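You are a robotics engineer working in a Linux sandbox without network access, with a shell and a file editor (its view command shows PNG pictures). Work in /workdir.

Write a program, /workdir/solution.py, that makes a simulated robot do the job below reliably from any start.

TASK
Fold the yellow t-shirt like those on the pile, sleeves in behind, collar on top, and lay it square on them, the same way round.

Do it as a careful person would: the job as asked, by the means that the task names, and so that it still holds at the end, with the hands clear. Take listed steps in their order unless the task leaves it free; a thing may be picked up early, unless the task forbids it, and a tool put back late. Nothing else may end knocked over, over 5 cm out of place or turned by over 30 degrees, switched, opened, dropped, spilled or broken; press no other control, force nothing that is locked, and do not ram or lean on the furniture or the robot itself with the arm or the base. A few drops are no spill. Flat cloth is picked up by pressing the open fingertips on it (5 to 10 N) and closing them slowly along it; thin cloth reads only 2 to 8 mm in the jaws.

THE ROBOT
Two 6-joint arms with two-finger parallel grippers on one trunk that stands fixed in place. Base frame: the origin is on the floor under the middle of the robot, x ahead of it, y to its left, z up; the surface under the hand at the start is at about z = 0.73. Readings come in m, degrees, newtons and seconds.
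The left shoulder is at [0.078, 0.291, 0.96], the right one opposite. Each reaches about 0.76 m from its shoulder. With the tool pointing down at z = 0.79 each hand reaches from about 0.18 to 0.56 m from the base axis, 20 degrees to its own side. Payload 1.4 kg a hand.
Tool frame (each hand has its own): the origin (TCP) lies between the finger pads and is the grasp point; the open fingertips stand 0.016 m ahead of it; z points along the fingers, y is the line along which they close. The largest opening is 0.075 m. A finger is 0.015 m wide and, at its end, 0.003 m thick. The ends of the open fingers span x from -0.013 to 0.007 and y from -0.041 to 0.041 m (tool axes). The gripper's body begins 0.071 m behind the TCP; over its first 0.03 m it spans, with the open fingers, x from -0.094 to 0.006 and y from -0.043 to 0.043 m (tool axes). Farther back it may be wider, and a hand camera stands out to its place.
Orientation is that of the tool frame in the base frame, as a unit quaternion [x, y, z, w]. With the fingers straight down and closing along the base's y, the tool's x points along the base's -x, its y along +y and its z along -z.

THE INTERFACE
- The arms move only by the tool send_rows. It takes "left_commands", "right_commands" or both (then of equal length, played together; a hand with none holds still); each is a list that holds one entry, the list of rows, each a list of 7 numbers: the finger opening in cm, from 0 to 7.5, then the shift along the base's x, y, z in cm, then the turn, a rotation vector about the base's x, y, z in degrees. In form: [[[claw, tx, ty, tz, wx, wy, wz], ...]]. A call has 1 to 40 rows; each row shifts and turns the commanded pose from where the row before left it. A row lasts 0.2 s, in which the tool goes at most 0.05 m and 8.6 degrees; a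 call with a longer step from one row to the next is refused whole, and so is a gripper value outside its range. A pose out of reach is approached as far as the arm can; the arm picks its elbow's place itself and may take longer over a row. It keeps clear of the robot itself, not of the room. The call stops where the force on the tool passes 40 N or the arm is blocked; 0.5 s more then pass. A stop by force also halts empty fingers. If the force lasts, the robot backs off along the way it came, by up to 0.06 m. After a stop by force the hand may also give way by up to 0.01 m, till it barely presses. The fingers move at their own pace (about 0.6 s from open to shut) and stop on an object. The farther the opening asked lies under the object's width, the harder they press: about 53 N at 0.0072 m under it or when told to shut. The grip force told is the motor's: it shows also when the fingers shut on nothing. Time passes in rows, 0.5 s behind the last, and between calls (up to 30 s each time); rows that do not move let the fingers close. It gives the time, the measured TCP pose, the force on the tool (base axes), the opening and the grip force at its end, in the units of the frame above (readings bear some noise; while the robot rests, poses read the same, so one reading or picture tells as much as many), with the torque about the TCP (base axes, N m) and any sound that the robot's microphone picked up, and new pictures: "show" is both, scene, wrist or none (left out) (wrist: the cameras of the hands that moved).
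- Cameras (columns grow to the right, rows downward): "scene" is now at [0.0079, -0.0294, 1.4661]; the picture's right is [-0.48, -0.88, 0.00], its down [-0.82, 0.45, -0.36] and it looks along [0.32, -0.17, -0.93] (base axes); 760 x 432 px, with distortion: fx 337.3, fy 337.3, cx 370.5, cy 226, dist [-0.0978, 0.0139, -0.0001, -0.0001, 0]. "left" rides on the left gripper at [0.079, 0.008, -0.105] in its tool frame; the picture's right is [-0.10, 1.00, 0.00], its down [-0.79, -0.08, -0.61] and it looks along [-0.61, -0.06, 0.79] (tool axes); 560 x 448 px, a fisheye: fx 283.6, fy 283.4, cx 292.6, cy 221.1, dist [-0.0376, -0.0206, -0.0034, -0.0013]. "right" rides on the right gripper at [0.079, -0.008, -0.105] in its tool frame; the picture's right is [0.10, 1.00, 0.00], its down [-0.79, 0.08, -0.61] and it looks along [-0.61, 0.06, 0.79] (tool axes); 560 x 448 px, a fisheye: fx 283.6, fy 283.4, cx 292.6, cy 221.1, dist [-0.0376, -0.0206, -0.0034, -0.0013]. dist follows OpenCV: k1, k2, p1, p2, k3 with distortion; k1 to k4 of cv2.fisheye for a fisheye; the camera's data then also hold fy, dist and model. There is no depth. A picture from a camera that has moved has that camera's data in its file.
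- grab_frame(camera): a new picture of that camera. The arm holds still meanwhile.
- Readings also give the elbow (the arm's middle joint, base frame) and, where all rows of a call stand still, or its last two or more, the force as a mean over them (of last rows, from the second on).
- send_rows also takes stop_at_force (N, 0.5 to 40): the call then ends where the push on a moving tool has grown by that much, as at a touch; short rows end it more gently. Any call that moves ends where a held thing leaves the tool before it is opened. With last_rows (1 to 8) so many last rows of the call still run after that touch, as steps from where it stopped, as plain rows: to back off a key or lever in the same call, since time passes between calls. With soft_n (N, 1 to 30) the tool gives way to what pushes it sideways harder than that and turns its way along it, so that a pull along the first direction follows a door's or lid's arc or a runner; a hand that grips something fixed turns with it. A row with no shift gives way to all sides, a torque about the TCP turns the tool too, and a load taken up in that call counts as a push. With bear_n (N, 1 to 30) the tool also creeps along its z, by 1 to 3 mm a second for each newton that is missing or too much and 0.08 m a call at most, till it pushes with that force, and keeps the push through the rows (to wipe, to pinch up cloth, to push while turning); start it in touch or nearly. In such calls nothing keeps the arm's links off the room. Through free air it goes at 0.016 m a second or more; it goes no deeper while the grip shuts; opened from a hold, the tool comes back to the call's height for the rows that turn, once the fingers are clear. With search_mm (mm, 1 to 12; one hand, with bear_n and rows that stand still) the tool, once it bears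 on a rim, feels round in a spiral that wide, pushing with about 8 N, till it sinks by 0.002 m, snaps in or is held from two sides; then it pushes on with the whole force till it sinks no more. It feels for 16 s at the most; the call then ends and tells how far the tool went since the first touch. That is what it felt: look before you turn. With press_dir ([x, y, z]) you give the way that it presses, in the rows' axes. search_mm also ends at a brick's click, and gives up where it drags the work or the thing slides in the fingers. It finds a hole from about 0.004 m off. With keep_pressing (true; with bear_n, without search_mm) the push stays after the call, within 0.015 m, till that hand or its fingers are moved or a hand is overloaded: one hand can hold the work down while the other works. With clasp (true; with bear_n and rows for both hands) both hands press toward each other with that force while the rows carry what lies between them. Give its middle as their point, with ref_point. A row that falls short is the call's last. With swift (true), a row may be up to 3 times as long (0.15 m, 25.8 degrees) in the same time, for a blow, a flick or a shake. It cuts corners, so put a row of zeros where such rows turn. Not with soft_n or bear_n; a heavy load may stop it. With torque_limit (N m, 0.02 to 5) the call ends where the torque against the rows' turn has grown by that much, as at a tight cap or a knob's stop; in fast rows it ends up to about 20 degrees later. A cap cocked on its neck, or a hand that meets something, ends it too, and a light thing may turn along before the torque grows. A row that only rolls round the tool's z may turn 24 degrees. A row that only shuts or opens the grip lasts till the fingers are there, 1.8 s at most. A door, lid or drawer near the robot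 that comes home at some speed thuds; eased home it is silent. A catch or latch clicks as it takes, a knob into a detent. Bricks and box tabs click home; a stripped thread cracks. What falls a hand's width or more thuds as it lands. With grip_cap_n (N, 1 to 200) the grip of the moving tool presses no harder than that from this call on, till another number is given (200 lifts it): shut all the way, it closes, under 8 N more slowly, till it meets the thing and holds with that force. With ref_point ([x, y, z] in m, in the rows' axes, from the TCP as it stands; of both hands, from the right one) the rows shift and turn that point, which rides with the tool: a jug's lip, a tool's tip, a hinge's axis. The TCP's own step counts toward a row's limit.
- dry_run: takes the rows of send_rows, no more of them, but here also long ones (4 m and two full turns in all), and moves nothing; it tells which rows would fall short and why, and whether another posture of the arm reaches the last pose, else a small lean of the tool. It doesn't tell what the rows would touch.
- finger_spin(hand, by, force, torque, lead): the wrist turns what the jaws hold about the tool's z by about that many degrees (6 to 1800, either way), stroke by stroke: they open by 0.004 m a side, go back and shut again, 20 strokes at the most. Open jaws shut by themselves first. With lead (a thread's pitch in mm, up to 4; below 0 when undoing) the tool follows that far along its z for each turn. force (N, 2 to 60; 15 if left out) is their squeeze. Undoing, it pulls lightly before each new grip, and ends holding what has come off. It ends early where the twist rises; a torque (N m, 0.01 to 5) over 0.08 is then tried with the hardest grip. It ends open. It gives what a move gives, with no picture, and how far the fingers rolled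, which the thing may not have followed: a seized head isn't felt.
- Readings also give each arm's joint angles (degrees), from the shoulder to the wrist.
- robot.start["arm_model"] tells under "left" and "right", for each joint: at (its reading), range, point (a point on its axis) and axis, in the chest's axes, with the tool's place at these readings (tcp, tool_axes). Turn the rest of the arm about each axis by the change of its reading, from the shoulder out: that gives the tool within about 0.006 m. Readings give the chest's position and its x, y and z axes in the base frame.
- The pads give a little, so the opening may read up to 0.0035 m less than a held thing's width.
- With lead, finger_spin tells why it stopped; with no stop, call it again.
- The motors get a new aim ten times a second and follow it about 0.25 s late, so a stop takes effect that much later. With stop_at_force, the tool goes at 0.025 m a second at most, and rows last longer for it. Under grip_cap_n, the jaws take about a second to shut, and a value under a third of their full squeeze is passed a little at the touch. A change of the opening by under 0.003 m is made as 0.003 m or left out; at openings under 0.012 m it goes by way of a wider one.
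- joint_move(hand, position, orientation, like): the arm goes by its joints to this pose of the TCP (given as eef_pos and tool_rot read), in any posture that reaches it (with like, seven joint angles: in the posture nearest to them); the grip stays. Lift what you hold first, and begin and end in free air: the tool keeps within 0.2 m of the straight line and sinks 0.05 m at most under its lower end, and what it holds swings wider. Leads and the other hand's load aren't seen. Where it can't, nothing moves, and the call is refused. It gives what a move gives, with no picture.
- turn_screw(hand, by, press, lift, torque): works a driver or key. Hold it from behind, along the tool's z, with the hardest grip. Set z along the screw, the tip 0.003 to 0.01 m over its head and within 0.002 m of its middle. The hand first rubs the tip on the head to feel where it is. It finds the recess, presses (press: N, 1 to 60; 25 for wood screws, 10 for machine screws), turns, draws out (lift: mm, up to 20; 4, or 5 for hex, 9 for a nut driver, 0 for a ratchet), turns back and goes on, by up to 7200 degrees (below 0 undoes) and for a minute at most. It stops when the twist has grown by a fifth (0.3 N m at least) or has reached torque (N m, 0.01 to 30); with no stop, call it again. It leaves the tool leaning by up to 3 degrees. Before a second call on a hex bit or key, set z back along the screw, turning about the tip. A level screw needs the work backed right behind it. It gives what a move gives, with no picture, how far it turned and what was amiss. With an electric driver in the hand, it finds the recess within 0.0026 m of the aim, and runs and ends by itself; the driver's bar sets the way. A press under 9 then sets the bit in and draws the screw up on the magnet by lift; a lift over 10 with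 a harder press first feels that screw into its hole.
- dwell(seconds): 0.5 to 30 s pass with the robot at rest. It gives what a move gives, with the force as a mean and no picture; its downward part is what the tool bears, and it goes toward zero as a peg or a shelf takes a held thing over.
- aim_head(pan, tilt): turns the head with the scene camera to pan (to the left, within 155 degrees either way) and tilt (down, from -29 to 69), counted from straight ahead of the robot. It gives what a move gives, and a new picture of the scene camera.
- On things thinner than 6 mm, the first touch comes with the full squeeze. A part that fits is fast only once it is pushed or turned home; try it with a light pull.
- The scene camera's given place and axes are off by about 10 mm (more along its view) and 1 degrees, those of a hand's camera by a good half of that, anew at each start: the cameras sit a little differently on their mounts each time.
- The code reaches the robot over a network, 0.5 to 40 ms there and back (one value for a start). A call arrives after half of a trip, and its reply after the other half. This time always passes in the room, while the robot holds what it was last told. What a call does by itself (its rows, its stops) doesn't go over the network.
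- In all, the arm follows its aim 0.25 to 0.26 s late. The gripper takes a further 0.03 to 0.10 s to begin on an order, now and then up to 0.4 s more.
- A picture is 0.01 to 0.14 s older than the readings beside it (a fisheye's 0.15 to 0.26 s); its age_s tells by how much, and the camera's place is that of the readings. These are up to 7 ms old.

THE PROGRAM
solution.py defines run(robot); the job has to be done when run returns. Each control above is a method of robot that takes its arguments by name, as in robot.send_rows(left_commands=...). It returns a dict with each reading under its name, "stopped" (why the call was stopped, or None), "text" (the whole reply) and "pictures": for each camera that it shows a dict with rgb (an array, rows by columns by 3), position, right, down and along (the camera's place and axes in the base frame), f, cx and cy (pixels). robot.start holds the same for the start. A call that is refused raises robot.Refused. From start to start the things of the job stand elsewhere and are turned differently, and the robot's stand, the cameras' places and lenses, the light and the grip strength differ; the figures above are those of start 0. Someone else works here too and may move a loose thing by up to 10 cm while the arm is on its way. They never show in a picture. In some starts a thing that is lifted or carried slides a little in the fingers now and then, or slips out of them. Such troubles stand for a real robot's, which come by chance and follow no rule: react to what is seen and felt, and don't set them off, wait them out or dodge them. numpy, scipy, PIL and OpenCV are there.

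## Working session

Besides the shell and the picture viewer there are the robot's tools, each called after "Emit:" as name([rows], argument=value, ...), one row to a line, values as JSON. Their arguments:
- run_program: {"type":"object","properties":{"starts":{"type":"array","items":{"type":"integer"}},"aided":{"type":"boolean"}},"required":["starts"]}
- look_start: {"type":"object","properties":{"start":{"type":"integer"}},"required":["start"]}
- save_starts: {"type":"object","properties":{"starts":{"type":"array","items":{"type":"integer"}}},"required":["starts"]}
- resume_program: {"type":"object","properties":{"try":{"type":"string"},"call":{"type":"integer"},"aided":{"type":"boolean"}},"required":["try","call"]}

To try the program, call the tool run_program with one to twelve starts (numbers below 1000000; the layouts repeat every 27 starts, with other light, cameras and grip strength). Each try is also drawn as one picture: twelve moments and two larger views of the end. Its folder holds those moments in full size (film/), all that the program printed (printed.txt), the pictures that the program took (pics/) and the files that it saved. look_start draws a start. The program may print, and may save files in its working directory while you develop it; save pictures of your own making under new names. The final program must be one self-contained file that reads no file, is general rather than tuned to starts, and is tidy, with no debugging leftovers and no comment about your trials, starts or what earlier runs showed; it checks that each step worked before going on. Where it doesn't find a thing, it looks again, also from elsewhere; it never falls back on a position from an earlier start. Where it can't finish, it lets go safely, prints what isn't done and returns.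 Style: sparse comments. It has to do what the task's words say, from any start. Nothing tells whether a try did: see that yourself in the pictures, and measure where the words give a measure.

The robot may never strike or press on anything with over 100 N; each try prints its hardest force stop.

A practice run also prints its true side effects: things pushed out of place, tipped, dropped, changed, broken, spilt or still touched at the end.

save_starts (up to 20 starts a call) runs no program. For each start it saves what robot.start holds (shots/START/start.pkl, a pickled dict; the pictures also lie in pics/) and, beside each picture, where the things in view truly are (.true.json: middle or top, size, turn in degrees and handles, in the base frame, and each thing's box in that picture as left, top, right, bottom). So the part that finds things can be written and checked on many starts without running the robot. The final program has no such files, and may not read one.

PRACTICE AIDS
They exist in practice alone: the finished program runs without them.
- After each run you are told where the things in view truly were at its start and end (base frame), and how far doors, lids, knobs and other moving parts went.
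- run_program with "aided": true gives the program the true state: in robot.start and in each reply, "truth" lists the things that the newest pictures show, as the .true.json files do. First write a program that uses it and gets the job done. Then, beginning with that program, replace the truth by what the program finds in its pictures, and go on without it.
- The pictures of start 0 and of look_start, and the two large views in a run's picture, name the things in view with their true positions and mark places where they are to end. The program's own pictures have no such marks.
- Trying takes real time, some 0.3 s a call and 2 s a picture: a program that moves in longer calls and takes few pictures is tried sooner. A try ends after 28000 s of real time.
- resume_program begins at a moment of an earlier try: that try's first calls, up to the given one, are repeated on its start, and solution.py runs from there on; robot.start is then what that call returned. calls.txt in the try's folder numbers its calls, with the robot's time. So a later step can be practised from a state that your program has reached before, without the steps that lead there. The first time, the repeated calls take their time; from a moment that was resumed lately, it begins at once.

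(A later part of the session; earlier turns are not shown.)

Emit:
run_program(starts=[0,1,2,6,9,13,15,17,19,22,24,26], aided=true)

```text
start 0: the program ran to its end; ended at 186 s after 67 calls; force stops 1, the hardest at 40 N; side effects: none; picture: runs/033_start0/film.png
truly, at the start (base frame, m): yellow t-shirt middle [0.416, -0.025, 0.732], its own corners (two of the hem, then the upper outer ends) [[0.218, 0.134, 0.732], [0.204, -0.167, 0.732], [0.507, -0.26, 0.733], [0.527, 0.2, 0.733]], the middle of its top edge [0.596, -0.033, 0.732], 100% lying open; checked towel middle [0.256, -0.441, 0.752], its own corners [[0.225, -0.335, 0.731], [0.184, -0.404, 0.731], [0.321, -0.559, 0.731], [0.336, -0.385, 0.737]], 22% lying open; folded yellow t-shirt middle [0.483, 0.358, 0.76], turned -74.0 degrees; folded yellow t-shirt middle [0.475, 0.364, 0.74], turned -77.0 degrees; teal tray middle [0.522, -0.46, 0.742], turned -90.0 degrees
truly, at the end (base frame, m): yellow t-shirt middle [0.48, 0.334, 0.788], its own corners (two of the hem, then the upper outer ends) [[0.482, 0.422, 0.775], [0.548, 0.303, 0.78], [0.529, 0.372, 0.776], [0.516, 0.359, 0.771]], the middle of its top edge [0.574, 0.354, 0.772], 29% lying open; folded yellow t-shirt middle [0.494, 0.333, 0.76], turned -78.0 degrees; checked towel middle [0.256, -0.441, 0.752], its own corners [[0.225, -0.335, 0.731], [0.184, -0.404, 0.731], [0.321, -0.559, 0.731], [0.336, -0.385, 0.737]], 22% lying open; folded yellow t-shirt middle [0.488, 0.332, 0.74], turned -82.0 degrees; teal tray middle [0.522, -0.46, 0.742], turned -90.0 degrees
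truly, parts that move: second window handle turns from 0 (shut) to 90 (open) degrees: 0 at the start, 0 to 0 on the way, 0 at the end

start 1: the program ran to its end; ended at 139 s after 47 calls; force stops 0; side effects: none; picture: runs/033_start1/film.png
truly, at the start (base frame, m): yellow t-shirt middle [0.476, -0.083, 0.732], its own corners (two of the hem, then the upper outer ends) [[0.302, 0.103, 0.732], [0.247, -0.194, 0.732], [0.533, -0.328, 0.733], [0.617, 0.125, 0.733]], the middle of its top edge [0.653, -0.116, 0.732], 100% lying open; checked towel middle [0.357, -0.491, 0.752], its own corners [[0.325, -0.385, 0.731], [0.284, -0.454, 0.731], [0.421, -0.608, 0.731], [0.436, -0.435, 0.737]], 22% lying open; folded yellow t-shirt middle [0.499, 0.364, 0.76], turned -117.0 degrees; folded yellow t-shirt middle [0.49, 0.371, 0.74], turned -119.0 degrees
truly, at the end (base frame, m): yellow t-shirt middle [0.498, 0.38, 0.785], its own corners (two of the hem, then the upper outer ends) [[0.57, 0.396, 0.788], [0.532, 0.315, 0.782], [0.545, 0.382, 0.776], [0.545, 0.378, 0.784]], the middle of its top edge [0.594, 0.32, 0.771], 30% lying open; folded yellow t-shirt middle [0.498, 0.363, 0.76], turned -117.0 degrees; checked towel middle [0.357, -0.491, 0.752], its own corners [[0.325, -0.385, 0.731], [0.284, -0.454, 0.731], [0.421, -0.608, 0.731], [0.436, -0.435, 0.737]], 22% lying open; folded yellow t-shirt middle [0.49, 0.37, 0.74], turned -119.0 degrees
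truly, parts that move: door lever turns from 0 (shut) to 40 (open) degrees: -0 at the start, -0 to -0 on the way, -0 at the end

start 2: the program ran to its end; ended at 172 s after 60 calls; force stops 0; side effects: none; picture: runs/033_start2/film.png
truly, at the start (base frame, m): yellow t-shirt middle [0.426, 0.018, 0.732], its own corners (two of the hem, then the upper outer ends) [[0.195, 0.125, 0.732], [0.255, -0.17, 0.732], [0.57, -0.188, 0.733], [0.479, 0.263, 0.733]], the middle of its top edge [0.602, 0.053, 0.732], 100% lying open; checked towel middle [0.306, -0.391, 0.752], its own corners [[0.275, -0.285, 0.731], [0.234, -0.354, 0.731], [0.371, -0.509, 0.731], [0.386, -0.335, 0.737]], 22% lying open; folded yellow t-shirt middle [0.348, 0.448, 0.76], turned -83.0 degrees; folded yellow t-shirt middle [0.342, 0.455, 0.74], turned -86.0 degrees
truly, at the end (base frame, m): yellow t-shirt middle [0.339, 0.439, 0.789], its own corners (two of the hem, then the upper outer ends) [[0.393, 0.492, 0.778], [0.409, 0.371, 0.779], [0.364, 0.394, 0.775], [0.359, 0.429, 0.781]], the middle of its top edge [0.428, 0.451, 0.772], 26% lying open; checked towel middle [0.306, -0.391, 0.752], its own corners [[0.275, -0.285, 0.731], [0.234, -0.354, 0.731], [0.371, -0.509, 0.731], [0.386, -0.335, 0.737]], 22% lying open; folded yellow t-shirt middle [0.356, 0.428, 0.76], turned -82.0 degrees; folded yellow t-shirt middle [0.35, 0.434, 0.74], turned -84.0 degrees; teal tray middle [0.572, -0.41, 0.742], turned -90.0 degrees
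truly, parts that move: door lever turns from 0 (shut) to 40 (open) degrees: -0 at the start, -0 to -0 on the way, -0 at the end

start 6: the program ran to its end; ended at 165 s after 55 calls; force stops 0; side effects: none; picture: runs/033_start6/film.png
truly, at the start (base frame, m): yellow t-shirt middle [0.382, 0.021, 0.732], its own corners (two of the hem, then the upper outer ends) [[0.18, 0.176, 0.732], [0.174, -0.125, 0.733], [0.478, -0.212, 0.733], [0.488, 0.249, 0.733]], the middle of its top edge [0.562, 0.017, 0.732], 100% lying open; checked towel middle [0.257, -0.391, 0.752], its own corners [[0.225, -0.285, 0.731], [0.184, -0.354, 0.731], [0.321, -0.508, 0.731], [0.336, -0.335, 0.737]], 22% lying open; folded yellow t-shirt middle [0.408, 0.45, 0.76], turned -84.0 degrees; folded yellow t-shirt middle [0.401, 0.457, 0.74], turned -87.0 degrees; teal tray middle [0.522, -0.41, 0.742], turned -90.0 degrees
truly, at the end (base frame, m): yellow t-shirt middle [0.398, 0.442, 0.787], its own corners (two of the hem, then the upper outer ends) [[0.463, 0.482, 0.782], [0.431, 0.369, 0.787], [0.452, 0.46, 0.773], [0.448, 0.407, 0.779]], the middle of its top edge [0.504, 0.442, 0.772], 29% lying open; folded yellow t-shirt middle [0.41, 0.431, 0.76], turned -91.0 degrees; folded yellow t-shirt middle [0.404, 0.433, 0.74], turned -93.0 degrees; checked towel middle [0.257, -0.391, 0.752], its own corners [[0.225, -0.285, 0.731], [0.184, -0.354, 0.731], [0.321, -0.508, 0.731], [0.336, -0.335, 0.737]], 22% lying open; teal tray middle [0.522, -0.41, 0.742], turned -90.0 degrees
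truly, parts that move: second window handle turns from 0 (shut) to 90 (open) degrees: 0 at the start, 0 to 0 on the way, 0 at the end

start 9: the program ran to its end; ended at 150 s after 51 calls; force stops 0; side effects: none; picture: runs/033_start9/film.png
truly, at the start (base frame, m): yellow t-shirt middle [0.455, -0.098, 0.732], its own corners (two of the hem, then the upper outer ends) [[0.229, 0.019, 0.732], [0.275, -0.279, 0.732], [0.59, -0.31, 0.733], [0.519, 0.145, 0.733]], the middle of its top edge [0.633, -0.071, 0.732], 100% lying open; folded yellow t-shirt middle [0.529, 0.25, 0.76], turned -74.0 degrees; folded yellow t-shirt middle [0.521, 0.256, 0.74], turned -77.0 degrees; checked towel middle [0.306, -0.541, 0.752], its own corners [[0.275, -0.435, 0.731], [0.234, -0.504, 0.731], [0.371, -0.659, 0.731], [0.386, -0.485, 0.737]], 22% lying open
truly, at the end (base frame, m): yellow t-shirt middle [0.525, 0.214, 0.786], its own corners (two of the hem, then the upper outer ends) [[0.574, 0.312, 0.784], [0.592, 0.182, 0.779], [0.593, 0.218, 0.772], [0.556, 0.204, 0.775]], the middle of its top edge [0.631, 0.228, 0.772], 31% lying open; folded yellow t-shirt middle [0.536, 0.221, 0.76], turned -85.0 degrees; folded yellow t-shirt middle [0.53, 0.226, 0.74], turned -88.0 degrees; checked towel middle [0.306, -0.541, 0.752], its own corners [[0.275, -0.435, 0.731], [0.234, -0.504, 0.731], [0.371, -0.659, 0.731], [0.386, -0.485, 0.737]], 22% lying open; second window handle middle [0.728, -0.344, 1.327], turned to 0.0 degrees (shut 0.0, open 90.0)
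truly, parts that move: second window handle turns from 0 (shut) to 90 (open) degrees: 0 at the start, 0 to 0 on the way, 0 at the end

start 13: the program ran to its end; ended at 138 s after 48 calls; force stops 0; side effects: none; picture: runs/033_start13/film.png
truly, at the start (base frame, m): yellow t-shirt middle [0.381, -0.046, 0.732], its own corners (two of the hem, then the upper outer ends) [[0.178, 0.107, 0.732], [0.174, -0.194, 0.733], [0.479, -0.278, 0.733], [0.485, 0.183, 0.733]], the middle of its top edge [0.561, -0.048, 0.732], 100% lying open; checked towel middle [0.306, -0.441, 0.752], its own corners [[0.275, -0.335, 0.731], [0.234, -0.404, 0.731], [0.371, -0.559, 0.731], [0.386, -0.385, 0.737]], 22% lying open; folded yellow t-shirt middle [0.394, 0.434, 0.76], turned -121.0 degrees; folded yellow t-shirt middle [0.385, 0.444, 0.74], turned -124.0 degrees; teal tray middle [0.572, -0.46, 0.742], turned -90.0 degrees
truly, at the end (base frame, m): yellow t-shirt middle [0.383, 0.445, 0.788], its own corners (two of the hem, then the upper outer ends) [[0.456, 0.45, 0.786], [0.396, 0.383, 0.788], [0.451, 0.432, 0.776], [0.41, 0.409, 0.777]], the middle of its top edge [0.465, 0.386, 0.772], 28% lying open; folded yellow t-shirt middle [0.393, 0.431, 0.76], turned -121.0 degrees; checked towel middle [0.306, -0.441, 0.752], its own corners [[0.275, -0.335, 0.731], [0.234, -0.404, 0.731], [0.371, -0.559, 0.731], [0.386, -0.385, 0.737]], 22% lying open; folded yellow t-shirt middle [0.385, 0.442, 0.74], turned -124.0 degrees; teal tray middle [0.572, -0.46, 0.742], turned -90.0 degrees
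truly, parts that move: second window handle turns from 0 (shut) to 90 (open) degrees: 0 at the start, 0 to 0 on the way, 0 at the end

start 15: the program ran to its end; ended at 165 s after 55 calls; force stops 0; side effects: none; picture: runs/033_start15/film.png
truly, at the start (base frame, m): yellow t-shirt middle [0.461, 0.089, 0.732], its own corners (two of the hem, then the upper outer ends) [[0.258, 0.243, 0.732], [0.254, -0.058, 0.732], [0.558, -0.143, 0.733], [0.565, 0.317, 0.733]], the middle of its top edge [0.641, 0.086, 0.732], 100% lying open; checked towel middle [0.356, -0.342, 0.752], its own corners [[0.325, -0.235, 0.731], [0.284, -0.304, 0.731], [0.421, -0.459, 0.731], [0.436, -0.285, 0.737]], 22% lying open; folded yellow t-shirt middle [0.364, 0.475, 0.76], turned -88.0 degrees; folded yellow t-shirt middle [0.358, 0.479, 0.74], turned -91.0 degrees
truly, at the end (base frame, m): yellow t-shirt middle [0.358, 0.456, 0.787], its own corners (two of the hem, then the upper outer ends) [[0.427, 0.488, 0.776], [0.4, 0.372, 0.78], [0.405, 0.426, 0.772], [0.405, 0.437, 0.777]], the middle of its top edge [0.467, 0.462, 0.772], 31% lying open; checked towel middle [0.356, -0.342, 0.752], its own corners [[0.325, -0.235, 0.731], [0.284, -0.304, 0.731], [0.421, -0.459, 0.731], [0.436, -0.285, 0.737]], 22% lying open; folded yellow t-shirt middle [0.366, 0.454, 0.76], turned -91.0 degrees; folded yellow t-shirt middle [0.36, 0.457, 0.74], turned -94.0 degrees; teal tray middle [0.622, -0.36, 0.742], turned -90.0 degrees; four-pot paint set middle [0.382, -0.6, 0.75], turned -90.0 degrees
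truly, parts that move: door lever turns from 0 (shut) to 40 (open) degrees: -0 at the start, -0 to -0 on the way, -0 at the end

start 17: the program ran to its end; ended at 175 s after 55 calls; force stops 0; side effects: none; picture: runs/033_start17/film.png
truly, at the start (base frame, m): yellow t-shirt middle [0.472, 0.069, 0.732], its own corners (two of the hem, then the upper outer ends) [[0.259, 0.208, 0.732], [0.276, -0.093, 0.732], [0.586, -0.155, 0.733], [0.559, 0.305, 0.733]], the middle of its top edge [0.652, 0.079, 0.732], 100% lying open; checked towel middle [0.356, -0.392, 0.752], its own corners [[0.325, -0.285, 0.731], [0.284, -0.354, 0.731], [0.421, -0.509, 0.731], [0.436, -0.335, 0.737]], 22% lying open; folded yellow t-shirt middle [0.493, 0.47, 0.76], turned -100.0 degrees; folded yellow t-shirt middle [0.486, 0.476, 0.74], turned -103.0 degrees
truly, at the end (base frame, m): yellow t-shirt middle [0.486, 0.45, 0.785], its own corners (two of the hem, then the upper outer ends) [[0.564, 0.474, 0.786], [0.537, 0.398, 0.783], [0.52, 0.401, 0.782], [0.527, 0.429, 0.777]], the middle of its top edge [0.588, 0.423, 0.772], 30% lying open; checked towel middle [0.356, -0.392, 0.752], its own corners [[0.325, -0.285, 0.731], [0.284, -0.354, 0.731], [0.421, -0.509, 0.731], [0.436, -0.335, 0.737]], 22% lying open; folded yellow t-shirt middle [0.492, 0.435, 0.76], turned -97.0 degrees; folded yellow t-shirt middle [0.485, 0.437, 0.74], turned -99.0 degrees; teal tray middle [0.622, -0.41, 0.742], turned -90.0 degrees

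start 19: the program ran to its end; ended at 151 s after 51 calls; force stops 0; side effects: none; picture: runs/033_start19/film.png
truly, at the start (base frame, m): yellow t-shirt middle [0.409, 0.01, 0.732], its own corners (two of the hem, then the upper outer ends) [[0.198, 0.152, 0.732], [0.21, -0.149, 0.732], [0.519, -0.216, 0.733], [0.501, 0.244, 0.733]], the middle of its top edge [0.589, 0.017, 0.732], 100% lying open; checked towel middle [0.256, -0.441, 0.752], its own corners [[0.225, -0.335, 0.731], [0.184, -0.404, 0.731], [0.321, -0.559, 0.731], [0.336, -0.385, 0.737]], 22% lying open; folded yellow t-shirt middle [0.468, 0.353, 0.76], turned -84.0 degrees; folded yellow t-shirt middle [0.462, 0.359, 0.74], turned -86.0 degrees
truly, at the end (base frame, m): yellow t-shirt middle [0.462, 0.334, 0.787], its own corners (two of the hem, then the upper outer ends) [[0.52, 0.356, 0.773], [0.502, 0.278, 0.785], [0.527, 0.325, 0.772], [0.538, 0.321, 0.772]], the middle of its top edge [0.566, 0.326, 0.772], 29% lying open; folded yellow t-shirt middle [0.471, 0.322, 0.76], turned -90.0 degrees; checked towel middle [0.256, -0.441, 0.752], its own corners [[0.225, -0.335, 0.731], [0.184, -0.404, 0.731], [0.321, -0.559, 0.731], [0.336, -0.385, 0.737]], 22% lying open; folded yellow t-shirt middle [0.466, 0.326, 0.74], turned -93.0 degrees; second window handle middle [0.679, -0.244, 1.327], turned to 0.0 degrees (shut 0.0, open 90.0); teal tray middle [0.522, -0.46, 0.742], turned -90.0 degrees
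truly, parts that move: second window handle turns from 0 (shut) to 90 (open) degrees: 0 at the start, 0 to 0 on the way, 0 at the end

start 22: the program ran to its end; ended at 163 s after 55 calls; force stops 0; side effects: none; picture: runs/033_start22/film.png
truly, at the start (base frame, m): yellow t-shirt middle [0.494, -0.13, 0.732], its own corners (two of the hem, then the upper outer ends) [[0.302, 0.037, 0.732], [0.277, -0.263, 0.732], [0.576, -0.367, 0.733], [0.613, 0.092, 0.733]], the middle of its top edge [0.673, -0.144, 0.732], 100% lying open; checked towel middle [0.356, -0.542, 0.752], its own corners [[0.325, -0.435, 0.731], [0.284, -0.504, 0.731], [0.421, -0.659, 0.731], [0.436, -0.485, 0.737]], 22% lying open; folded yellow t-shirt middle [0.511, 0.274, 0.76], turned -58.0 degrees; folded yellow t-shirt middle [0.501, 0.273, 0.74], turned -60.0 degrees
truly, at the end (base frame, m): yellow t-shirt middle [0.506, 0.276, 0.785], its own corners (two of the hem, then the upper outer ends) [[0.553, 0.347, 0.775], [0.583, 0.254, 0.783], [0.551, 0.322, 0.782], [0.549, 0.302, 0.776]], the middle of its top edge [0.594, 0.328, 0.772], 31% lying open; folded yellow t-shirt middle [0.518, 0.269, 0.76], turned -62.0 degrees; folded yellow t-shirt middle [0.512, 0.268, 0.74], turned -65.0 degrees; door lever middle [0.089, 0.622, 1.021], turned to -0.0 degrees (shut 0.0, open 40.0); checked towel middle [0.356, -0.542, 0.752], its own corners [[0.325, -0.435, 0.731], [0.284, -0.504, 0.731], [0.421, -0.659, 0.731], [0.436, -0.485, 0.737]], 22% lying open
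truly, parts that move: door lever turns from 0 (shut) to 40 (open) degrees: -0 at the start, -0 to -0 on the way, -0 at the end

start 24: the program ran to its end; ended at 185 s after 56 calls; force stops 0; side effects: none; picture: runs/033_start24/film.png
truly, at the start (base frame, m): yellow t-shirt middle [0.424, 0.062, 0.732], its own corners (two of the hem, then the upper outer ends) [[0.242, 0.24, 0.732], [0.2, -0.058, 0.732], [0.491, -0.18, 0.733], [0.556, 0.276, 0.733]], the middle of its top edge [0.602, 0.037, 0.732], 100% lying open; folded yellow t-shirt middle [0.551, 0.469, 0.76], turned -88.0 degrees; checked towel middle [0.306, -0.391, 0.752], its own corners [[0.275, -0.285, 0.731], [0.234, -0.354, 0.731], [0.371, -0.509, 0.731], [0.386, -0.335, 0.737]], 22% lying open; folded yellow t-shirt middle [0.545, 0.473, 0.74], turned -90.0 degrees
truly, at the end (base frame, m): yellow t-shirt middle [0.54, 0.465, 0.786], its own corners (two of the hem, then the upper outer ends) [[0.597, 0.509, 0.778], [0.603, 0.394, 0.778], [0.574, 0.482, 0.779], [0.602, 0.46, 0.773]], the middle of its top edge [0.653, 0.474, 0.771], 30% lying open; checked towel middle [0.306, -0.391, 0.752], its own corners [[0.275, -0.285, 0.731], [0.234, -0.354, 0.731], [0.371, -0.509, 0.731], [0.386, -0.335, 0.737]], 22% lying open; folded yellow t-shirt middle [0.553, 0.445, 0.76], turned -86.0 degrees; folded yellow t-shirt middle [0.548, 0.445, 0.74], turned -90.0 degrees; teal tray middle [0.572, -0.41, 0.742], turned -90.0 degrees

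start 26: the program ran to its end; ended at 134 s after 47 calls; force stops 0; side effects: none; picture: runs/033_start26/film.png
truly, at the start (base frame, m): yellow t-shirt middle [0.406, -0.012, 0.732], its own corners (two of the hem, then the upper outer ends) [[0.201, 0.139, 0.732], [0.201, -0.162, 0.732], [0.506, -0.243, 0.733], [0.507, 0.218, 0.733]], the middle of its top edge [0.586, -0.013, 0.732], 100% lying open; folded yellow t-shirt middle [0.273, 0.429, 0.76], turned -83.0 degrees; folded yellow t-shirt middle [0.266, 0.435, 0.74], turned -86.0 degrees; checked towel middle [0.256, -0.441, 0.752], its own corners [[0.225, -0.335, 0.731], [0.184, -0.404, 0.731], [0.321, -0.559, 0.731], [0.336, -0.385, 0.737]], 22% lying open
truly, at the end (base frame, m): yellow t-shirt middle [0.263, 0.436, 0.788], its own corners (two of the hem, then the upper outer ends) [[0.332, 0.494, 0.777], [0.328, 0.401, 0.776], [0.293, 0.424, 0.775], [0.282, 0.435, 0.776]], the middle of its top edge [0.367, 0.439, 0.772], 28% lying open; folded yellow t-shirt middle [0.273, 0.428, 0.76], turned -84.0 degrees; checked towel middle [0.256, -0.441, 0.752], its own corners [[0.225, -0.335, 0.731], [0.184, -0.404, 0.731], [0.321, -0.559, 0.731], [0.336, -0.385, 0.737]], 22% lying open; folded yellow t-shirt middle [0.266, 0.435, 0.74], turned -86.0 degrees; teal tray middle [0.522, -0.46, 0.742], turned -90.0 degrees
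truly, parts that move: door lever turns from 0 (shut) to 40 (open) degrees: -0 at the start, -0 to -0 on the way, -0 at the end; second window handle turns from 0 (shut) to 90 (open) degrees: 0 at the start, 0 to 0 on the way, 0 at the end
```

```bash
cd /workdir && cat rep.py seq2.py fl.py ww.py && python3 rep.py 033 0,1,2,6,9,13,15,17,19,22,24,26; python3 tr.py 033 0,1,2,6,9,13,15,17,19,22,24,26; cat src/5_debug.py
```

```text
import sys,re
run=sys.argv[1]
for s in sys.argv[2].split(','):
    L=open(f'runs/{run}_start{s}/log.txt').read().split('\n'); out=[]; last=''
    for l in L:
        if l.startswith('    !'):
            m=re.search(r'(left|right).*?(limit at 40|other arm|robot.s body|leant on something, up to \d+|joint \d|blocked|stretch|left the tool|slid)',l); e='!%s:%s'%(last,(m[1][0]+' '+m[2][-12:]) if m else l[5:60])
            if e not in out: out.append(e)
        elif re.search(r' r\d+ t',l):
            last=l[:16].strip()
            if last in('pinch','gather') and re.search(r'g [\d.]+/[1-9]\d',l): out.append(last[0]+' '+','.join(re.findall(r'g ([\d.]+)/\d+',l)))
        elif '#AGAIN' in l: out.append('AGAIN '+l[9:40])
        elif '#side ' in l: out.append('S'+' '.join(l.split()[1:3]))
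        elif 'locate' in l and float(re.search(r'k ([\d.]+)',l)[1])<0.6: out.append('k'+re.search(r'k ([\d.]+)',l)[1])
    print(s,' | '.join(out))
import sys,glob,json,numpy as np,cv2,lib
from PIL import Image, ImageDraw
run=sys.argv[1]; S=sys.argv[2].split(',')
def norm(a):
    a=a.astype(float); return np.clip((a/np.percentile(a,98))**0.8*235,0,255).astype('u1')
n=200; cols=3 if len(S)>4 else 2; W=Image.new('RGB',((n*3+8)*cols,n*((len(S)+cols-1)//cols)))
for i,s in enumerate(S):
    P=sorted(glob.glob(f'runs/{run}_start{s}/p*look*scene.png'))
    for j,(tag,w) in enumerate((('fold_side',0.22),('fold_half',0.15),('',0.15))):
        Q=[p for p in P if tag in p]
        if not Q: continue
        p=Q[-1]; c=lib.load(p[:-4]); c['position']=np.array(c['position'])+c['eye']; T=c.get('truth') or []
        t=[t for t in T if t['name']=='yellow t-shirt']
        m=np.array(t[0]['centre']) if t else np.array([0.42,0,0.73]) if tag else np.array([0.4,0.36,0.79])
        im=Image.fromarray(norm(lib.topview(c,z=0.735 if m[2]<0.77 else 0.785,x=(m[0]-w,m[0]+w),y=(m[1]-w,m[1]+w),res=2*w/n)))
        ImageDraw.Draw(im).text((3,3),s+' '+p.split('/')[-1][:-10].replace('look_',''),fill='red'); W.paste(im,(i%cols*(n*3+8)+j*n,i//cols*n))
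W.save('v/a.png')
import sys,glob,json,re,numpy as np,solution as S
run=sys.argv[1]
for s in sys.argv[2].split(','):
    P=sorted(glob.glob(f'runs/{run}_start{s}/p*look_fold_side_scene.json')); L=open(f'runs/{run}_start{s}/log.txt').read()
    sides=re.findall(r'#side (-?1) \w+ \[([\d.]+),([-\d.]+),0.73\] ([-\d.]+) \[([\d.]+),([-\d.]+),0.73\] ([-\d.]+) n([\d.]+) f([\d.]+)',L); out=s.rjust(3)+' %2s n%s f%s'%(sides[0][0],sides[-1][7][2:],sides[-1][8][2:])
    for p in (P[0],P[-1]):
        t=[t for t in json.load(open(p))['truth'] if t['name']=='yellow t-shirt'][0]; c=np.array(t['corners']); n=np.array(t['neck']); own=np.array(t['own_corners'])
        if p==P[-1]:
            c=c[np.argsort(c[:,0])]; m=c[:2].mean(0); F=S.Frame(m,S.heading_of(c[2:].mean(0)-m))
        else:
            k=1 if sides[0][0]=='1' else 0; h=own[k]; a=S.heading_of(n-h)-(1 if k else -1)*np.degrees(np.arctan2(0.1505,0.384)); F=S.Frame(n,a).moved(-0.384)
        o=np.round(F.local(own)*1000).astype(int)
        out+=' | hem L%4d,%4d R%4d,%4d slv L%4d,%4d R%4d,%4d h%d'%(*o[0],*o[1],*o[3],*o[2],1000*(t['top_z']-0.73))
    c=np.round(F.local(c)*1000).astype(int); print(out,'w',abs(c[0,1]-c[1,1]),abs(c[2,1]-c[3,1]),'nk',*np.round(F.local(n)*1000).astype(int))
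import sys,glob
from PIL import Image, ImageDraw
# run starts tag index,index
run,S,tag,I=sys.argv[1],sys.argv[2].split(','),sys.argv[3],[int(i) for i in sys.argv[4].split(',')]
ims=[]
for s in S:
    for i in I:
        for h in (sys.argv[5].split(',') if len(sys.argv)>5 else ('left','right')):
            P=sorted(glob.glob(f'runs/{run}_start{s}/p??_{tag}_{h}.png')); im=Image.open(P[i]).resize((420,336)); ImageDraw.Draw(im).text((3,3),s+' '+P[i].split('/')[-1],fill='red'); ims.append(im)
W=Image.new('RGB',(1680,336*((len(ims)+3)//4)))
for k,im in enumerate(ims): W.paste(im,(k%4*420,k//4*336))
W.save('v/b.png')
0 S1 right | p 4.0 | S-1 left | p 0.0 | p 7.9,7.6 | g 3.2,7.5 | g 7.3 | !gather:l limit at 40 | g 8.1
1 S1 right | p 2.9 | p 3.6 | S-1 left | p 4.0 | p 6.8,6.8 | g 7.9,7.6
2 S-1 left | S1 right | p 2.9 | p 7.6,7.3 | g 8.1,3.9 | g 7.7
6 S-1 left | p 3.6 | S1 right | p 3.6 | p 6.9,7.2 | g 7.5,8.1
9 S1 right | p 3.8 | S-1 left | p 7.2,7.2 | g 8.0,7.2
13 S1 right | p 4.0 | S-1 left | p 4.3 | p 3.4 | p 7.4,6.7 | g 7.6,8.3
15 S-1 left | S1 right | p 4.0 | p 8.6,6.8 | g 6.8,8.8
17 S-1 left | p 2.9 | S1 right | p 2.4 | p 7.5,7.0 | !stack:r stretch | g 7.7,8.1
19 S-1 left | p 3.1 | p 4.1 | S1 right | p 4.4 | p 4.1 | p 7.0,7.0 | g 4.9,6.1
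22 S1 right | p 4.2 | p 3.6 | S-1 left | p 3.5 | p 6.8,6.6 | g 7.5,7.7
24 S-1 left | p 6.3 | S1 right | p 8.3,6.9 | g 8.3,6.9
26 S1 right | p 4.3 | S-1 left | p 2.9 | p 4.3 | p 10.4,9.4 | g 7.9,7.2
  0 | near(-98,76 -84,-88) far(77,110 105,-98) hem(28,108 48,-52) neck(109,-1) h39 | near(-106,81 -80,-90) far(43,108 79,-81) hem(7,90 47,-41) neck(83,4) h50
  1 | near(-92,87 -96,-80) far(94,89 93,-95) hem(47,46 50,-54) neck(106,-16) h35 | near(-92,99 -94,-70) far(77,107 90,-79) hem(49,62 52,-27) neck(105,5) h43
  2 | near(-105,63 -74,-89) far(79,111 101,-85) hem(51,76 74,-8) neck(102,20) h37 | near(-84,97 -102,-59) far(93,67 73,-70) hem(46,58 45,-64) neck(75,13) h47
  6 | near(-95,77 -85,-79) far(90,95 89,-94) hem(51,52 28,-67) neck(100,13) h49 | near(-88,99 -90,-66) far(82,98 77,-93) hem(52,52 22,-62) neck(94,13) h49
  9 | near(-87,86 -91,-78) far(94,100 82,-108) hem(58,102 60,-40) neck(108,5) h42 | near(-94,71 -78,-96) far(76,93 88,-88) hem(46,87 52,-44) neck(95,-1) h45
 13 | near(-98,70 -92,-83) far(86,99 104,-87) hem(34,54 35,-58) neck(107,4) h49 | near(-92,87 -105,-68) far(78,91 63,-93) hem(44,49 27,-40) neck(85,-1) h46
 15 | near(-90,79 -96,-96) far(91,102 95,-84) hem(58,35 43,-86) neck(103,18) h38 | near(-84,95 -89,-84) far(89,95 87,-84) hem(60,35 35,-81) neck(101,10) h44
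 17 | near(-93,82 -94,-94) far(93,94 94,-82) hem(57,62 55,-44) neck(99,0) h36 | near(-75,110 -104,-63) far(100,85 78,-83) hem(67,47 49,-31) neck(97,0) h39
 19 | near(-95,71 -89,-82) far(88,114 96,-104) hem(52,34 46,-61) neck(112,11) h39 | near(-84,97 -107,-58) far(73,96 96,-62) hem(49,34 31,-44) neck(95,4) h48
 22 | near(-87,79 -92,-85) far(84,107 95,-100) hem(70,29 57,-66) neck(103,2) h39 | near(-85,102 -94,-77) far(79,105 75,-85) hem(68,52 50,-44) neck(95,16) h38
 24 | near(-89,76 -93,-78) far(91,96 89,-94) hem(52,44 38,-86) neck(101,0) h45 | near(-99,102 -99,-54) far(76,103 81,-72) hem(48,61 46,-54) neck(102,22) h42
 26 | near(-102,61 -78,-90) far(74,99 105,-69) hem(55,70 64,-42) neck(98,7) h37 | near(-91,87 -86,-68) far(81,96 88,-75) hem(66,59 52,-33) neck(95,1) h44


import time as _time, json as _json, sys as _sys
_T0 = _time.time()
np.set_printoptions(precision=3, suppress=True, linewidth=200)
def _fmt(v):
    if isinstance(v, np.ndarray): return str(v.round(3).tolist()).replace(', ', ',')
    if isinstance(v, dict): return ' '.join(k[0] + _fmt(x) for k, x in v.items())
    return '%.3f' % v if isinstance(v, float) else str(v)
def log(*a): print(*[_fmt(v) for v in a], file=open('log.txt', 'a'))
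def note(tag, *a):
    if tag == 'locate' and hasattr(locate, 'info'):
        x, n = locate.info; return log('   locate', a[0][0], 'change', (a[1][:2] * 1000).round().astype(int), 'd', (x[:3] * 1000).round().astype(int), 'rot', np.degrees(x[3:]).round().astype(int), 'k %.2f n %d' % (a[2], n))
    log('  #' + tag, *a)
_go, _route, _N = Arms.go, Room.route, [0]
_JOB = []
def _truth(L):
    T = L.get('truth') or []
    t = [t for t in T if t['name'] == 'yellow t-shirt']; p = [t for t in T if t['name'].startswith('folded')]
    if t and p:
        p.sort(key=lambda q: -q['centre'][2]); F = Frame(p[0]['centre'], p[0]['yaw'] + 90); t = t[0]
        if np.linalg.norm(F.local(A(t['centre']))) > 0.1: F = Frame((0, 0), 0)
        try: log('  #truth corners', F.local(A(t['corners'])), 'own', F.local(A(t['own_corners'])), 'neck', F.local(A(t['neck'])), 'top', t['top_z'], 'pile', [(q['centre'][:2], q['yaw'] + 90) for q in p])
        except Exception as e: log('  #truth', repr(e), str(t))
def _logged(s, stops, show=None):
    f = _sys._getframe(1)
    if f.f_code.co_name == 'must': f = f.f_back
    tag = f.f_code.co_name
    if tag == 'look': tag = 'look_' + f.f_back.f_code.co_name
    ok = _go(s, stops, show); L = s.last
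    msg = '%-16s r%.0f t%.1f' % (tag[:16], _time.time() - _T0, L['time'])
    for h in SIDE:
        if any(h in k.tips for k in stops):
            p, R = s.read(h); want = [k.tips[h] for k in stops if h in k.tips][-1] - s.drift[h]
            msg += ' | %s %.3f %.3f %.3f (%d %d %d) e%s Fz %.0f g %.1f/%.0f' % (h[0], *p, *angles_of(R), _fmt(((p - want) * 1000).round().astype(int)), L[h + '_wrist_force'][2], L[h + '_finger_gap'] * 1000, L[h + '_finger_force'])
    log(msg)
    for line in L['text'].split('\n'):
        if line and line.split(':')[0].split('_')[0] not in ('time', 'left', 'right', 'chest position', 'chest axes', 'head pan, tilt', 'stops so far') and 'joints allow' not in line and 'pictures' not in line and 'hardest' not in line: log('    !', line[:200])
    if show and type(s.robot).__name__ != 'Fake':
        from PIL import Image
        _N[0] += 1
        for name, c in L.get('pictures', {}).items():
            f = 'p%02d_%s_%s' % (_N[0], tag, name); d = {k: (v.tolist() if hasattr(v, 'tolist') else v) for k, v in c.items() if k != 'rgb'}
            if name in SIDE: d.update(tip=s.read(name)[0].tolist(), quat=L[name + '_tool_rot'], gap=s.gap(name), drift=s.drift[name].tolist(), lens=_JOB[0].lens[name].tolist())
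            else: d.update(eye=_JOB[0].eye.tolist(), truth=L.get('truth'))
            Image.fromarray(c['rgb']).save(f + '.png'); _json.dump(d, open(f + '.json', 'w'))
        if show != 'wrist': _truth(L)
    return ok
def _routed(s, stops, *a, **k):
    _route(s, stops, *a, **k)
    for q in stops:
        o = s.strain(q.tips, A([[q.angles[h] for h in q.tips]]))[0]
        if o.max() > 0.004: log('      posture', _sys._getframe(1).f_code.co_name, q.tips, {h: A(v).round() for h, v in q.angles.items()}, 'bad %.3f' % o.max(), (['reach', 'close', 'q4', 'q6', 'table', 'wall', 'side', 'stand', 'sill', 'pile'] * len(q.tips) + ['arms'])[o.argmax()])
    return stops
Arms.go, Room.route = _logged, _routed
_init = Job.__init__
def _made(s, robot):
    _init(s, robot); _JOB[:] = [s]
    k = VARIANT.get(round(robot.start['pictures']['scene']['f'], 2) if 'scene' in robot.start['pictures'] else 0, {}); s.__dict__.update(k); log('variant', str(k))
Job.__init__ = _made
def inspect(j):
    P = j.room.pile
    j.arms.go(j.room.route([Stop({'left': P.at(0.0, 0.0, 0.24)}, {'left': (P.heading, -25, 0)}, 7.5)], (1, 1, 1)), 'wrist'); j.look()
```

```bash
cd /workdir && python3 seq2.py 033 0,1,2,6,9,13,15,17,19,22,24,26 && python3 ww.py 033 0,1,2,6,9,13,15,17,19,22,24,26 inspect 0 left
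```

```text
(no output)
```

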